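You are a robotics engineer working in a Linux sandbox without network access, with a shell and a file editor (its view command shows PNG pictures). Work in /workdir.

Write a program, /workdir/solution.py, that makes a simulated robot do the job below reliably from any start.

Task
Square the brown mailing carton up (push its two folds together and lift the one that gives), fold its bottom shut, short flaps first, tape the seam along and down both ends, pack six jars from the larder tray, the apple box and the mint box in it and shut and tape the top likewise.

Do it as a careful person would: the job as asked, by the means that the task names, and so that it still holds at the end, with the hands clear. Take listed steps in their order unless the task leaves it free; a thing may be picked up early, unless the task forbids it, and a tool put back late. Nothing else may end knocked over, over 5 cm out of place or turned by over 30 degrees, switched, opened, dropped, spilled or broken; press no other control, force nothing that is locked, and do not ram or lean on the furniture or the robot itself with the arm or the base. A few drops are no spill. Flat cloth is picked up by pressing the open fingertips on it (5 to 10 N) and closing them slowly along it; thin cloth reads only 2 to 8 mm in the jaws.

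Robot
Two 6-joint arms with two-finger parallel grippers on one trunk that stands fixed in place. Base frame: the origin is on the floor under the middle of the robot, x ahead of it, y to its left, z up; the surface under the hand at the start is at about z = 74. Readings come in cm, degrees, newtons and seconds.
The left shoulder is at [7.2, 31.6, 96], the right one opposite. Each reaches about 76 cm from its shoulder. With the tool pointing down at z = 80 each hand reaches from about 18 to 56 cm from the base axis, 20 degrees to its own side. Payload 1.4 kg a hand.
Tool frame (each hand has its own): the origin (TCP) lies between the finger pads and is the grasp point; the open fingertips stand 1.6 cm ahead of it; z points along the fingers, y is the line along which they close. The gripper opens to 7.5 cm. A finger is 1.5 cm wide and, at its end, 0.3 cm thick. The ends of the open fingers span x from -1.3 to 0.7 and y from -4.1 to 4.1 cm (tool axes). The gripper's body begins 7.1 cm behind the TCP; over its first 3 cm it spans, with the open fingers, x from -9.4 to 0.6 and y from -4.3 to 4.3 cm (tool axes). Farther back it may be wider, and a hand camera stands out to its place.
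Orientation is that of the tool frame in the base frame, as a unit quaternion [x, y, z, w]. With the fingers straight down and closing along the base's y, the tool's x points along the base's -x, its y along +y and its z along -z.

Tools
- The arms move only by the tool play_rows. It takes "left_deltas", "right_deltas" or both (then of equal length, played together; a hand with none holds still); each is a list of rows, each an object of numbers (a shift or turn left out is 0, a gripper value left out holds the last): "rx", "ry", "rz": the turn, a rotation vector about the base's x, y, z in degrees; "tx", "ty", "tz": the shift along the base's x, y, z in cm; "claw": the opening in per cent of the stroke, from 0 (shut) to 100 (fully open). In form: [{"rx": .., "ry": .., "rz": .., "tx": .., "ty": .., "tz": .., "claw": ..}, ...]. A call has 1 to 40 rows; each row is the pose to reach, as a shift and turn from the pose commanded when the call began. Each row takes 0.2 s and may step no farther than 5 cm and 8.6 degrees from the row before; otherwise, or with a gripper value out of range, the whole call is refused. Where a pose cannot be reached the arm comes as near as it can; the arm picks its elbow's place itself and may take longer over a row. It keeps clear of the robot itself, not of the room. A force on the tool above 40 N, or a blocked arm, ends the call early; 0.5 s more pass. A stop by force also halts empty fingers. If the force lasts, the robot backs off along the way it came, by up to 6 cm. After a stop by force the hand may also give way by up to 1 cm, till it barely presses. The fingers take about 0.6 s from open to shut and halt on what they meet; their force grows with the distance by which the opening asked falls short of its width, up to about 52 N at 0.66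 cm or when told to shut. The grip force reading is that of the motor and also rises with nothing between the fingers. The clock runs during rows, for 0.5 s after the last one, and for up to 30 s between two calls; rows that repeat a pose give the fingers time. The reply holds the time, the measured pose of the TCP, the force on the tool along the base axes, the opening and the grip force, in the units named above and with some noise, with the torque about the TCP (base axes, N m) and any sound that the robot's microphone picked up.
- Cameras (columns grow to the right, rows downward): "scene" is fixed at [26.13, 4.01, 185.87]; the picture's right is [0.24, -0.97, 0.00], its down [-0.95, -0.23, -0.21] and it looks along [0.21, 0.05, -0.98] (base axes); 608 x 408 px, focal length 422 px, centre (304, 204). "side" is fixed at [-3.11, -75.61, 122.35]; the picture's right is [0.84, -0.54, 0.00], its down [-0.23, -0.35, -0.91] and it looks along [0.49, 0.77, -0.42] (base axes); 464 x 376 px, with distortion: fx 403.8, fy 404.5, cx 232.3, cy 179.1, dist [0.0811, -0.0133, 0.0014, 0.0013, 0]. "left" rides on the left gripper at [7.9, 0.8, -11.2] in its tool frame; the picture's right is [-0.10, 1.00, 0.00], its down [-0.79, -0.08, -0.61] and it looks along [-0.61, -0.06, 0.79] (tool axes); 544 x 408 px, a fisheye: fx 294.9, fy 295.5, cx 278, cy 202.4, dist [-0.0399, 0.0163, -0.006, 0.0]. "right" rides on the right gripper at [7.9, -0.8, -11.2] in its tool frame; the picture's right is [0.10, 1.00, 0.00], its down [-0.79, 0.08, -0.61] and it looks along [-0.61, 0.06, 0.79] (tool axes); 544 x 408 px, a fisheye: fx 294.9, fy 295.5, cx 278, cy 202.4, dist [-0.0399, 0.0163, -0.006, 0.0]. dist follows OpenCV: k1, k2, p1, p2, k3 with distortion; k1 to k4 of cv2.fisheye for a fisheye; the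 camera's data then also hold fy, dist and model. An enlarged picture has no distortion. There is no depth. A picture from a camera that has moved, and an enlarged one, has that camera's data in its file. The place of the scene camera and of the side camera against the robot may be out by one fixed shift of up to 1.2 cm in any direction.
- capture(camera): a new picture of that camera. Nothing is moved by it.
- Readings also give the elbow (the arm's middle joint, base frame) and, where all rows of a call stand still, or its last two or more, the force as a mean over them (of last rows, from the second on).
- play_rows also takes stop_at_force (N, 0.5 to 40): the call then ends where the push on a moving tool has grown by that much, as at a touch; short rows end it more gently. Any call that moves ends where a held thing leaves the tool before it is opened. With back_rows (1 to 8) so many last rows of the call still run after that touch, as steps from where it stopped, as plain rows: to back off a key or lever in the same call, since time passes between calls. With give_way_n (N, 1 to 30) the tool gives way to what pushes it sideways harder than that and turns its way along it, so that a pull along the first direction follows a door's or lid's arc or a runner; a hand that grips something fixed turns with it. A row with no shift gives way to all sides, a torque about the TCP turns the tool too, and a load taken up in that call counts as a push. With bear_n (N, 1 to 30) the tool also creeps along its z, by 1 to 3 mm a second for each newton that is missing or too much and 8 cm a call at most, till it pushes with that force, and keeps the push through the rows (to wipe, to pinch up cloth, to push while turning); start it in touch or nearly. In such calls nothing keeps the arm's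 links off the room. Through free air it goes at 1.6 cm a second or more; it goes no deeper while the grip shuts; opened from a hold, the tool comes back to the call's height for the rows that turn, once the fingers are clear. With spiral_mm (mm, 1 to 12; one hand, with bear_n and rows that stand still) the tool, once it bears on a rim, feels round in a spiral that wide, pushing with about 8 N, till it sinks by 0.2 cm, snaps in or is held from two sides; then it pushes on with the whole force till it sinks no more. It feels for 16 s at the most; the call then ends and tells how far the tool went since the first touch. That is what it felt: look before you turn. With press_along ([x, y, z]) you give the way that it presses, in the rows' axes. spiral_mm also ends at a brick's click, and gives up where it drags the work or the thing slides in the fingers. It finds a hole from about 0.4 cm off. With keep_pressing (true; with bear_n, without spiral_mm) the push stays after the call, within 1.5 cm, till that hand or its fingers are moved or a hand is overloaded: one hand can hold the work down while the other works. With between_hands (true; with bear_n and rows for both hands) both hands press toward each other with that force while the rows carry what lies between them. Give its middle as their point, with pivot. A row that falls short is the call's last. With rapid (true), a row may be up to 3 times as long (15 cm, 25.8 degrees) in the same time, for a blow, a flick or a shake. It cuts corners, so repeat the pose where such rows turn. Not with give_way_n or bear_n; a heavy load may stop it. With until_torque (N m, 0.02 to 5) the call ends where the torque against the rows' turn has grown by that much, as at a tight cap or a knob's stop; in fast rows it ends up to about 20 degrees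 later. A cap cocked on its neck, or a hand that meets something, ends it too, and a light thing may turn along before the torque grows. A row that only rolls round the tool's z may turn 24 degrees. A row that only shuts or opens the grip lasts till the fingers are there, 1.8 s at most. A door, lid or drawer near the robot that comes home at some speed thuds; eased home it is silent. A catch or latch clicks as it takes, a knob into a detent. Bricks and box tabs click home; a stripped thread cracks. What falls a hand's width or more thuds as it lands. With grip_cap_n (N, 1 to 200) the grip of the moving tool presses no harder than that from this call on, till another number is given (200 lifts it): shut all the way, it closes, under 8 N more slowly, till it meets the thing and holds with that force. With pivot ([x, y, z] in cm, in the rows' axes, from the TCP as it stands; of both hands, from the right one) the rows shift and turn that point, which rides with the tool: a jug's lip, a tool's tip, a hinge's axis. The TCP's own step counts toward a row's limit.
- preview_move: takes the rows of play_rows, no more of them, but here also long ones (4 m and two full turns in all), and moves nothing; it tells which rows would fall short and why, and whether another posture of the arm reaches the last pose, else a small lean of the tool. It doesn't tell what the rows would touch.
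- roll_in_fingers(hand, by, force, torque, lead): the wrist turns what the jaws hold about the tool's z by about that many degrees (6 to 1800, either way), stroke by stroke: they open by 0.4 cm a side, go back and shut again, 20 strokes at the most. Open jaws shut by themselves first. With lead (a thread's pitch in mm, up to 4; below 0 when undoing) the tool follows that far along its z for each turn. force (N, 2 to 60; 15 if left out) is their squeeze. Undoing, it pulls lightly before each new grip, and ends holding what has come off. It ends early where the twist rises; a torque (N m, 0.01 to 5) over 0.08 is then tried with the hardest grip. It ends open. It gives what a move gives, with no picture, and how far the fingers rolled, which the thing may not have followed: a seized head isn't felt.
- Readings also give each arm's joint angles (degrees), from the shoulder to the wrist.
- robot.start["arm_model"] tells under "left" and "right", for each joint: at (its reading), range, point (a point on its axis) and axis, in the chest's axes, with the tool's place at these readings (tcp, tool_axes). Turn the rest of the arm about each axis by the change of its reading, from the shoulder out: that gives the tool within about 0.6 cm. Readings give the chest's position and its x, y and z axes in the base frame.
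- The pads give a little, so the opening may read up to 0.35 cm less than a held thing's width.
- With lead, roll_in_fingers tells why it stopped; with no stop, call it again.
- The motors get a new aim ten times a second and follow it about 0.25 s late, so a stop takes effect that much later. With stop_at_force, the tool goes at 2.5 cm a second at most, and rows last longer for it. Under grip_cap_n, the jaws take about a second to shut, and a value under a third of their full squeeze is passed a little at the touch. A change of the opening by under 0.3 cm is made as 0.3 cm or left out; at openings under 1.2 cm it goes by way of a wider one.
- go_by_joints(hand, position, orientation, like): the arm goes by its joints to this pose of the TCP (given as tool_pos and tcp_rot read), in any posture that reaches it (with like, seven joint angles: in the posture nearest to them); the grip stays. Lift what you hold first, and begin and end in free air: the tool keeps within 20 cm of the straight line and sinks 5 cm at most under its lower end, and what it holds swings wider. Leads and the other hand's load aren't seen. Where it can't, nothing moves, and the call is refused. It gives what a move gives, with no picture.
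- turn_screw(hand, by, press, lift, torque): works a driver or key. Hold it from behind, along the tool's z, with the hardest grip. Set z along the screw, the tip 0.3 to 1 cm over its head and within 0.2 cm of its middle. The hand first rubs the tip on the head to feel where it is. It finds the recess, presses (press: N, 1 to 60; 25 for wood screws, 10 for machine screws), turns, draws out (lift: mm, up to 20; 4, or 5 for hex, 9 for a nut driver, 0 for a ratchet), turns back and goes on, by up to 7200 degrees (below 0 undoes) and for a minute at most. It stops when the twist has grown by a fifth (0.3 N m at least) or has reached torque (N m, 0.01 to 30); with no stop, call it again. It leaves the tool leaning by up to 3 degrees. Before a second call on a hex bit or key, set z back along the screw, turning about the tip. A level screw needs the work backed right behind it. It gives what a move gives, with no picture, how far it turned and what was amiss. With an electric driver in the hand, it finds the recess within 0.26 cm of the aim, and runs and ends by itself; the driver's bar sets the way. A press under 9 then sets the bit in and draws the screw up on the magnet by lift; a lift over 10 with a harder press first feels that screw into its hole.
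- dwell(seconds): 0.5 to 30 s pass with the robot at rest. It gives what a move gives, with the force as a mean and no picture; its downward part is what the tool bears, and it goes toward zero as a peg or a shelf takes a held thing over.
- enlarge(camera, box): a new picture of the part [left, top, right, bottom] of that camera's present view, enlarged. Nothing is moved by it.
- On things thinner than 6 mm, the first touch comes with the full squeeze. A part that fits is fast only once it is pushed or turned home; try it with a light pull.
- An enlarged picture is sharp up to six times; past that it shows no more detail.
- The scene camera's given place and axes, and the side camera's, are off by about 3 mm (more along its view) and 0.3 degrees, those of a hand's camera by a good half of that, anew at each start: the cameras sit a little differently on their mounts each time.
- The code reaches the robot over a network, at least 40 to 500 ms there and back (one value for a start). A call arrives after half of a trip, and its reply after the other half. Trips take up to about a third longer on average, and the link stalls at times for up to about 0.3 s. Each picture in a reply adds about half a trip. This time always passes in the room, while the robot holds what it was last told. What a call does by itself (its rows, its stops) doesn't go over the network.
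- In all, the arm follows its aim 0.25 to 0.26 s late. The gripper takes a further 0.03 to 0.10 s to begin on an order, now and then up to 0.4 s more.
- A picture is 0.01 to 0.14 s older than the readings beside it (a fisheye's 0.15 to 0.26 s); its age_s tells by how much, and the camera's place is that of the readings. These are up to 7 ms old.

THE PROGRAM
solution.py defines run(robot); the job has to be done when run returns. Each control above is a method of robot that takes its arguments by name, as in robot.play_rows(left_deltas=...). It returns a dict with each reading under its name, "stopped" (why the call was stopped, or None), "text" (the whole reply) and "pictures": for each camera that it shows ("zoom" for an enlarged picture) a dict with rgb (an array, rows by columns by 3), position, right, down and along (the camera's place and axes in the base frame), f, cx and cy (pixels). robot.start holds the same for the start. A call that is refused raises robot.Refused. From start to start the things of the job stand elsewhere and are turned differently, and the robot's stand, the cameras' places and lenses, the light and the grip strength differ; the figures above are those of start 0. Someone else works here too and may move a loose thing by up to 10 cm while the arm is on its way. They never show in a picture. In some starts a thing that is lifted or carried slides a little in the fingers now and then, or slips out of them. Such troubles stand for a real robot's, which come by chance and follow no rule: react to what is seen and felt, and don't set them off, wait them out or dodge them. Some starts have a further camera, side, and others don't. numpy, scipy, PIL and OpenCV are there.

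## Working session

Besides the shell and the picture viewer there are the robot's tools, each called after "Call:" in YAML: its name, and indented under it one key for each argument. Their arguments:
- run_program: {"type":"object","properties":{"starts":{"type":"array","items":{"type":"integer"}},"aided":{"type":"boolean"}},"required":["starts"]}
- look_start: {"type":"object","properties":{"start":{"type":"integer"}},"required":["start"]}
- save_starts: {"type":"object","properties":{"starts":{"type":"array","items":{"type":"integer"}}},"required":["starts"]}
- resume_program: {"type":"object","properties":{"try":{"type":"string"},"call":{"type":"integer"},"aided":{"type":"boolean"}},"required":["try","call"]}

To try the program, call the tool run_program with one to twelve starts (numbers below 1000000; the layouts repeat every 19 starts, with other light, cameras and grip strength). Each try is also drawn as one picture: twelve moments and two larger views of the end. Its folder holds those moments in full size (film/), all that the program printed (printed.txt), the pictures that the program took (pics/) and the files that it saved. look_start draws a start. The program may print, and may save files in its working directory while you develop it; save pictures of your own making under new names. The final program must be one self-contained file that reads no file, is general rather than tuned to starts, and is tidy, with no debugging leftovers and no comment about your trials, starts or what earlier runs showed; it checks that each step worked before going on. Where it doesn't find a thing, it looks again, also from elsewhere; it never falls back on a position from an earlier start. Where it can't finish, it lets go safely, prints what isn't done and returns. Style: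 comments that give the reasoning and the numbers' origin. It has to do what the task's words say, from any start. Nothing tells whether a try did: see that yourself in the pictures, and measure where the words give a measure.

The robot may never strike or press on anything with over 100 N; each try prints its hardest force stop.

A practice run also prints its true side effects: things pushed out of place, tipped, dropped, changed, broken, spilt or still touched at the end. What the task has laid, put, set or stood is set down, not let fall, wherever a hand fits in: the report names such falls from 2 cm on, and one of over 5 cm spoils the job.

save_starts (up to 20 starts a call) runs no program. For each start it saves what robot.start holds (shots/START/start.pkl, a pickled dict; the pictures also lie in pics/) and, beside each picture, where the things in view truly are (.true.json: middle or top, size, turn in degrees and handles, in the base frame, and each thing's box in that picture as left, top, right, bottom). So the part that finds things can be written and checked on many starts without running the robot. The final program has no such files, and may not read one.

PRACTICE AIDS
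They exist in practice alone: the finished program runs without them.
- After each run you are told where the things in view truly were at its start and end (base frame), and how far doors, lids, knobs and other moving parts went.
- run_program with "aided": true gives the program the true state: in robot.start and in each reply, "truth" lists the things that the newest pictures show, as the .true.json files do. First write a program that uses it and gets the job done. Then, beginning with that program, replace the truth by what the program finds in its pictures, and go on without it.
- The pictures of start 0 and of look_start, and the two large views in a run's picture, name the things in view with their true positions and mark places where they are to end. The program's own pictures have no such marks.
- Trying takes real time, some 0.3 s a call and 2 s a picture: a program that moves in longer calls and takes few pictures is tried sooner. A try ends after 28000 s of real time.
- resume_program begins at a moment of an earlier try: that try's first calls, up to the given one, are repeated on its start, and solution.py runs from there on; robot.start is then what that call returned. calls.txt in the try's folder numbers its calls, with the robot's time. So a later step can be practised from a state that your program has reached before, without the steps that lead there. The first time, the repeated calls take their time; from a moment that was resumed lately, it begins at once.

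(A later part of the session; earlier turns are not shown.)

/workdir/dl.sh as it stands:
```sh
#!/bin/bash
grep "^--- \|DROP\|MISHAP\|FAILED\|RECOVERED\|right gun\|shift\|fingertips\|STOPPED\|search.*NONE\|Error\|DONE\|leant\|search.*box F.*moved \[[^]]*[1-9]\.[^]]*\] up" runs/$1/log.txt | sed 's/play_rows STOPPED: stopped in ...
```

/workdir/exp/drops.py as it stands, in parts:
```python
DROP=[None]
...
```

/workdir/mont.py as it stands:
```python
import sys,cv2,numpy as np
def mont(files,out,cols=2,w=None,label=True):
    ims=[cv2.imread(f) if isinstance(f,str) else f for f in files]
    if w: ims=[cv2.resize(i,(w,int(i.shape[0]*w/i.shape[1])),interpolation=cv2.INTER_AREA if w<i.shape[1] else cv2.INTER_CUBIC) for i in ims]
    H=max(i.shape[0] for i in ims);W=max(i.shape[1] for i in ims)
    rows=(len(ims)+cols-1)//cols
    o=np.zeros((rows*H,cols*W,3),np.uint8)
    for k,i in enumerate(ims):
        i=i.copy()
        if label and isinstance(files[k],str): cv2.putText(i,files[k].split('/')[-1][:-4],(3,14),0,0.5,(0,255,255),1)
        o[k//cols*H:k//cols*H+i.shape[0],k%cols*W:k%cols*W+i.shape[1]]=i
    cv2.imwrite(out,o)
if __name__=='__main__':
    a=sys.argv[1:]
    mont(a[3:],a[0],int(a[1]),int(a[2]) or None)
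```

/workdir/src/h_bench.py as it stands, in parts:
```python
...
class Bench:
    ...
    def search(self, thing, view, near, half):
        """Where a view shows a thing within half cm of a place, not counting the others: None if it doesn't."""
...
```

```bash
cd /workdir; ./dl.sh 068_start42 100
```

```text
--- round 0 forth 6
DROP at hub [ 40. -46. 88.] x [0.7 0.7 0. ] z [-0.1 0. 1. ]
MISHAP dropped
[190] MISHAP recover
[207] right gun [ 39.3 -47.0 76.9 ] [0. 0. 1.] True False
RECOVERED
--- round 1 forth 12
DROP at hub [ 48. -42. 88.] x [0.2 1. 0.1] z [-0.5 0. 0.9]
MISHAP dropped
[215] MISHAP recover
[228] search apple box F scene moved [ 1.3 -3. ] up [0. 0. 1.] | true [ 51.1 -55.7 77.6] yaw -117 ti
[232] right gun [ 52.1 -43.1 76.9 ] [0. 0. 1.] False False
[232] fingertips right [ 52.1 -43.1 79.8 ] [ 52.1 -37.1 79.8 ] [ 0. 0. -1.] 3.6
[248] right gun [ 51.8 -35.5 76.9 ] [0. 0. 1.] True False
[248] shift tape gun 17 True 2.6 ('right', ([ 38.1, -48.3, 76.9]), ([0., 0., 1.]))
RECOVERED
--- round 2 back 13
 [267] row 4 (right hand): the held thing left the tool; the commanded pose is now the
MISHAP a thing slipped out of the right hand
[267] MISHAP recover
[288] right gun [ 38.5 -47.5 76.9 ] [0. 0. 1.] True False
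[288] shift tape gun 18 True 2.6 ('right', ([ 38.1, -48.3, 76.9]), ([0., 0., 1.]))
RECOVERED
--- round 3 forth 21
DROP at hub [ 56. -35. 88.] x [-0.5 0.8 -0.5] z [-0.9 -0.3 0.4]
MISHAP dropped
[309] MISHAP recover
[325] right gun [ 56.1 -26.9 79.3] [-0.4 -0.8 0.0] True -0.8
[325] shift tape gun 10 True 1.7 ('right', ([ 43.1, -33.7, 79.6]), ([ 0.4, -0.9, 0. ]))
[330] search tape gun fisheye NONE | true [ 70.7 -33.6 79. ] yaw 159 tilt 90
[332] search tape gun scene NONE 
[342] right gun [ 64.5 -31.4 86.6] [-0.6 0.6 -0.2] False False
[342] fingertips right [ 64.5 -31.4 92.6 ] [ 55.9 -26.4 92.6] [ 0.5 -0. -0.8] 4.6
[361] right gun [ 65.4 -32.0 86.6] [-0.6 0.6 -0.3 ] False False
[361] fingertips right [ 65.4 -32.0 92.6] [ 56.7 -27.0 92.6] [ 0.5 -0. -0.8] 4.0
[380] right gun [ 68.6 -33.6 79.5 ] [ 0.3 -0.9 0.0] False -6.2
[380] fingertips right [ 68.6 -33.6 85.0] [ 50.6 -33.6 85.0] [ 0.5 -0. -0.8] 3.6
[399] right gun [ 59.3 -31.9 79.5] [-0.3 -0.9 0.0] True -1.4
[399] shift tape gun 3 True 1.2 ('right', ([ 43.1, -36.7, 79.6]), ([ 0.4, -0.9, 0. ]))
[408] right gun [ 60.3 -35.2 79.7] [ 0.2 -0.9 0.2] False False
[408] fingertips right [ 60.3 -35.2 85.7 ] [ 46.8 -31.5 85.7 ] [ 0.1 -0.3 -0.9] 3.1
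[427] right gun [ 60.4 -35.1 79.7] [ 0.2 -0.9 0.2] False False
[427] fingertips right [ 60.4 -35.1 85.7 ] [ 46.4 -35.1 85.7 ] [ 0.1 -0.3 -0.9] 3.1
[446] MISHAP the tape gun cannot be laid on its plate
[449] right gun [ 60.4 -35.1 79.7] [ 0.2 -0.9 0.2] False False
[449] fingertips right [ 60.4 -35.1 85.7 ] [ 46.4 -35.1 85.7 ] [ 0.1 -0.3 -0.9] 3.1
[467] right gun [ 60.3 -35.2 79.7] [ 0.2 -0.9 0.2] False -0.3
[467] fingertips right [ 61.5 -40.5 83.2] [ 59.3 -31.3 83.2] [ 0.3 -0.1 -0.9] 3.6
[478] right gun [ 60.4 -32.5 79.7] [ 0.0 -0.9 0.2 ] False -0.7
[478] fingertips right [ 60.3 -38.0 83.2] [ 60.5 -28.5 83.2] [ 0.1 -0. -0.9] 2.7
[489] right gun [ 61.6 -29.5 79.5] [-0.1 -0.9 0.0] True -1.9
[489] shift tape gun 1 True 3.3 ('right', ([ 34.3, -33.9, 79.6]), ([ 0.4, -0.9, 0. ]))
[498] right gun [ 61.4 -29.5 79.5] [-0.1 -0.9 0.1] True -1.8
[498] shift tape gun 1 True 2.7 ('right', ([ 34.3, -33.9, 79.6]), ([ 0.4, -0.9, 0. ]))
[507] right gun [ 61.6 -29.4 79.5] [-0.1 -0.9 0.0] True -1.9
[507] shift tape gun 1 True 3.2 ('right', ([ 34.3, -33.9, 79.6]), ([ 0.4, -0.9, 0. ]))
[516] right gun [ 61.4 -29.7 79.6] [-0.1 -0.9 0.1] True -1.8
[516] shift tape gun 1 True 3.2 ('right', ([ 34.3, -33.9, 79.6]), ([ 0.4, -0.9, 0. ]))
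[525] MISHAP the tape gun cannot be laid on its plate
[528] right gun [ 61.5 -29.5 79.5] [-0.1 -0.9 0.0] True -1.8
[528] shift tape gun 1 True 2.8 ('right', ([ 34.3, -33.9, 79.6]), ([ 0.4, -0.9, 0. ]))
[536] right gun [ 61.5 -29.5 79.5] [-0.1 -0.9 0.1 ] True -1.8
[536] shift tape gun 1 True 2.9 ('right', ([ 34.3, -33.9, 79.6]), ([ 0.4, -0.9, 0. ]))
[545] right gun [ 61.6 -29.4 79.5] [-0.1 -0.9 0.0] True -1.9
[545] shift tape gun 1 True 3.1 ('right', ([ 34.3, -33.9, 79.6]), ([ 0.4, -0.9, 0. ]))
[554] right gun [ 61.5 -29.5 79.5] [-0.1 -0.9 0.1 ] True -1.9
[554] shift tape gun 1 True 2.9 ('right', ([ 34.3, -33.9, 79.6]), ([ 0.4, -0.9, 0. ]))
[563] right gun [ 61.5 -29.3 79.5] [-0.1 -0.9 0.0] True -1.8
[563] shift tape gun 1 True 3.3 ('right', ([ 34.3, -33.9, 79.6]), ([ 0.4, -0.9, 0. ]))
[572] right gun [ 61.6 -29.4 79.5] [-0.1 -0.9 0.0] True -1.9
[572] shift tape gun 1 True 3.2 ('right', ([ 34.3, -33.9, 79.6]), ([ 0.4, -0.9, 0. ]))
[581] right gun [ 61.6 -29.4 79.5] [-0.1 -0.9 0.0] True -1.9
[581] shift tape gun 1 True 3.2 ('right', ([ 34.3, -33.9, 79.6]), ([ 0.4, -0.9, 0. ]))
[590] MISHAP the tape gun cannot be laid on its plate
[590] MISHAP the tape gun cannot be laid on its plate
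FAILED 7 drops the tape gun cannot be laid on its plate
[595] right gun [ 61.5 -29.5 79.5] [-0.1 -0.9 0.1 ] True -1.9
[595] shift tape gun 1 True 2.8 ('right', ([ 34.3, -33.9, 79.6]), ([ 0.4, -0.9, 0. ]))
[603] right gun [ 61.5 -29.4 79.5] [-0.1 -0.9 0.0] True -1.9
[603] shift tape gun 1 True 2.9 ('right', ([ 34.3, -33.9, 79.6]), ([ 0.4, -0.9, 0. ]))
[612] right gun [ 61.5 -29.5 79.5] [-0.1 -0.9 0.0] True -1.8
[612] shift tape gun 1 True 3.3 ('right', ([ 34.3, -33.9, 79.6]), ([ 0.4, -0.9, 0. ]))
[621] right gun [ 61.5 -29.3 79.5 ] [-0.1 -0.9 0.0] True -1.8
[621] shift tape gun 1 True 3.4 ('right', ([ 34.3, -33.9, 79.6]), ([ 0.4, -0.9, 0. ]))
[630] right gun [ 61.5 -29.5 79.5] [-0.1 -0.9 0.0] True -1.9
[630] shift tape gun 1 True 3.3 ('right', ([ 34.3, -33.9, 79.6]), ([ 0.4, -0.9, 0. ]))
[639] right gun [ 61.7 -29.5 79.5] [-0.1 -0.9 0.1 ] True -2.0
[639] shift tape gun 1 True 3.2 ('right', ([ 34.3, -33.9, 79.6]), ([ 0.4, -0.9, 0. ]))
[648] right gun [ 61.5 -29.4 79.5] [-0.1 -0.9 0.0] True -1.8
[648] shift tape gun 1 True 3.4 ('right', ([ 34.3, -33.9, 79.6]), ([ 0.4, -0.9, 0. ]))
[657] MISHAP the tape gun cannot be laid on its plate
[657] shift tape gun 1 False -0.1 ('right', ([ 44. , -30. , 76.9]), ([0., 0., 1.]))
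[657] MISHAP the tape gun is out of reach
[660] right gun [ 61.5 -29.4 79.5] [-0.1 -0.9 0.1 ] True -1.9
[660] shift tape gun 1 True 2.8 ('right', ([ 34.3, -33.9, 79.6]), ([ 0.4, -0.9, 0. ]))
[668] right gun [ 61.4 -29.4 79.5 ] [-0.1 -0.9 0.0] True -1.9
[668] shift tape gun 1 True 2.9 ('right', ([ 34.3, -33.9, 79.6]), ([ 0.4, -0.9, 0. ]))
[677] right gun [ 61.5 -29.4 79.5] [-0.1 -0.9 0.0] True -1.8
[677] shift tape gun 1 True 3.4 ('right', ([ 34.3, -33.9, 79.6]), ([ 0.4, -0.9, 0. ]))
[686] right gun [ 61.6 -29.4 79.4] [-0.1 -0.9 0.0] False -2.0
[686] fingertips right [ 60.1 -34.6 82.9] [ 62.7 -25.5 82.9] [ 0.3 -0.1 -0.9] 2.1
[697] right gun [ 65.1 -24.3 79.3] [-0.3 -0.9 -0.0] True -6.0
[697] shift tape gun 2 True 5.5 ('right', ([ 31.3, -30.9, 79.6]), ([ 0.4, -0.9, 0. ]))
[706] right gun [ 65.4 -24.3 79.4] [-0.4 -0.9 -0.0] True -6.2
[706] shift tape gun 2 True 7.0 ('right', ([ 31.3, -30.9, 79.6]), ([ 0.4, -0.9, 0. ]))
[717] right gun [ 71.4 -35.2 79.6] [ 0.3 -0.9 -0.0] True -5.3
[717] shift tape gun 1 True 1.1 ('right', ([ 37.3, -36.9, 79.6]), ([ 0.4, -0.9, 0. ]))
[736] MISHAP the tape gun cannot be laid on its plate
```

```bash
cd /workdir; python3 - <<'E'
open('dl.sh','w').write('''#!/bin/bash
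grep "^--- \\|DROP\\|MISHAP\\|FAILED\\|right gun\\|shift\\|STOPPED\\|search.*NONE\\|Error\\|DONE\\|leant\\|search.*box F.*moved \\[[^]]*[1-9]\\.[^]]*\\] up" runs/$1/log.txt | grep -v "MISHAP dropped\\|MISHAP recover\\|shift tape gun.*0., 0., 1" | sed 's/play_rows STOPPED: stopped in//; s/  */ /g; s/\\(\\.[0-9]\\)[0-9]*/\\1/g; s/array//g; s/^\\(\\[[0-9]*\\]\\) [0-9]*s/\\1/; s/right gun/G/; s/ 76.9 *\\] \\[0. 0. 1.\\]/ flat]/' | cut -c1-${2:-100} | head -${3:-60}
''')
E
ls runs/068_start42/find3[1-4]*.png runs/068_start42/find49*.png; grep "askew\|search tape" runs/068_start42/log.txt | awk -F'[][]' '$2>310 && $2<345 || $2>486 && $2<500' | cut -c1-150; cd runs/068_start42; python3 ../../mont.py /tmp/m.png 3 600 $(ls find31*.png | head -1) find327.png find330.png find332.png find342.png $(ls find49*.png | head -1)
```

```text
runs/068_start42/find317.png
runs/068_start42/find321.png
runs/068_start42/find325.png
runs/068_start42/find328.png
runs/068_start42/find330.png
runs/068_start42/find332.png
runs/068_start42/find338.png
runs/068_start42/find342.png
runs/068_start42/find492.png
runs/068_start42/find498.png
[317] 588s askew (108, array([ 56.1, -26.9,  79.4]), array([-0.46, -0.89,  0.01]))
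[317] 588s search tape gun F scene moved [-1.   6.8] up [-0.5 -0.9  0. ] 
[328] 608s askew (17, array([ 58.3, -27.7,  79.4]), array([-0.46, -0.89,  0.01]))
[328] 608s search tape gun  fisheye moved [ 2.9 -0.2] up [-0.5 -0.9  0. ] | true [ 59.6 -29.7  82.7] yaw 155 tilt 90 err [ 0.6  0.1 -0.9]
[330] 610s askew (-23, array([ 55.8, -27.3,  79.4]), array([-0.46, -0.89,  0.01]))
[330] 610s search tape gun  fisheye NONE | true [ 70.7 -33.6  79. ] yaw 159 tilt 90
[332] 614s askew (-9, array([ 50.4, -14. ,  79.4]), array([-0.46, -0.89,  0.01]))
[332] 614s search tape gun  scene NONE 
[338] 618s askew (37, array([ 64.7, -31.3,  86.7]), array([-0.69,  0.67, -0.26]))
[338] 618s search tape gun F scene moved [ 7.6 -1.8] up [-0.7  0.7 -0.3] 
[342] 618s askew (37, array([ 64.6, -31.4,  86.7]), array([-0.69,  0.67, -0.26]))
[342] 618s search tape gun F scene moved [-0.1 -0.1] up [-0.7  0.7 -0.3] 
[489] 880s askew (95, array([ 61.6, -29.5,  79.5]), array([-0.16, -0.98,  0.09]))
[489] 880s search tape gun F scene moved [ 0.6 -6.7] up [-0.2 -1.   0.1] 
[492] 896s askew (28, array([ 65.5, -28.8,  79.5]), array([-0.16, -0.98,  0.09]))
[492] 896s search tape gun  fisheye moved [4.  1.6] up [-0.2 -1.   0.1] | true [ 66.  -29.1  82.7] yaw 176 tilt 90 err [ 2.9  0.5 -1.7]
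[498] 903s askew (95, array([ 61.5, -29.6,  79.6]), array([-0.15, -0.98,  0.11]))
[498] 903s search tape gun F scene moved [-4.1 -1.7] up [-0.2 -1.   0.1] [ WARN:0@0.030] global loadsave.cpp:275 findDecoder imread_('find327.png'): can't open/read file: check file path/integrity
Traceback (most recent call last):
  File "/workdir/runs/068_start42/../../mont.py", line 15, in <module>
    mont(a[3:],a[0],int(a[1]),int(a[2]) or None)
    ~~~~^^^^^^^^^^^^^^^^^^^^^^^^^^^^^^^^^^^^^^^^
  File "/workdir/runs/068_start42/../../mont.py", line 4, in mont
    if w: ims=[cv2.resize(i,(w,int(i.shape[0]*w/i.shape[1])),interpolation=cv2.INTER_AREA if w<i.shape[1] else cv2.INTER_CUBIC) for i in ims]
                                   ^^^^^^^
AttributeError: 'NoneType' object has no attribute 'shape'
```

View /tmp/m.png

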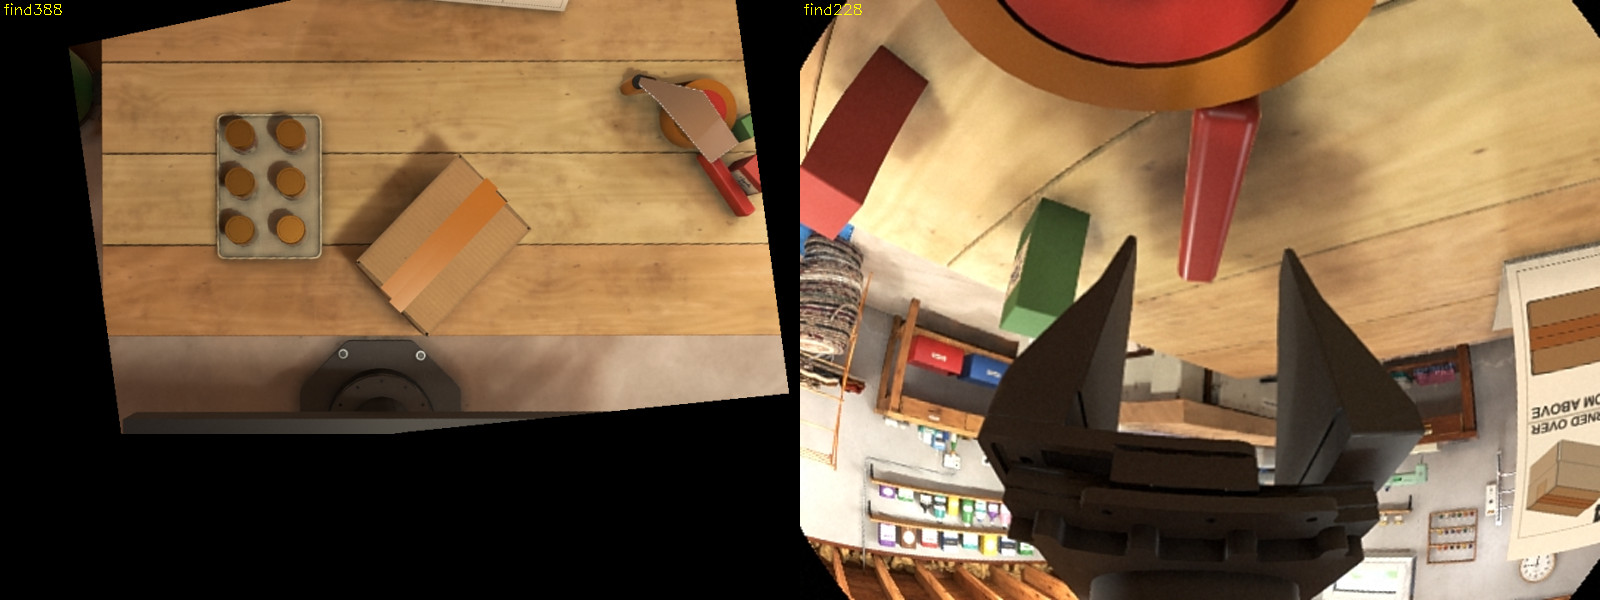

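```bash
cd /workdir; wc -l src/*; cat build.sh
```

```text
   320 src/a_base.py
   286 src/b_robot.py
   112 src/c_see.py
   245 src/c_things.py
   115 src/d_calib.py
   272 src/dev.py
   335 src/e_world.py
   128 src/e_xfit.py
    73 src/f_plan.py
   102 src/g_strip.py
   374 src/h_bench.py
   600 src/i_job.py
  2962 total
#!/bin/bash
# build.sh exp/file.py : dev build
cd /workdir; cat src/[a-z]_*.py src/dev.py $1 > solution.py; python3 -m py_compile solution.py
```

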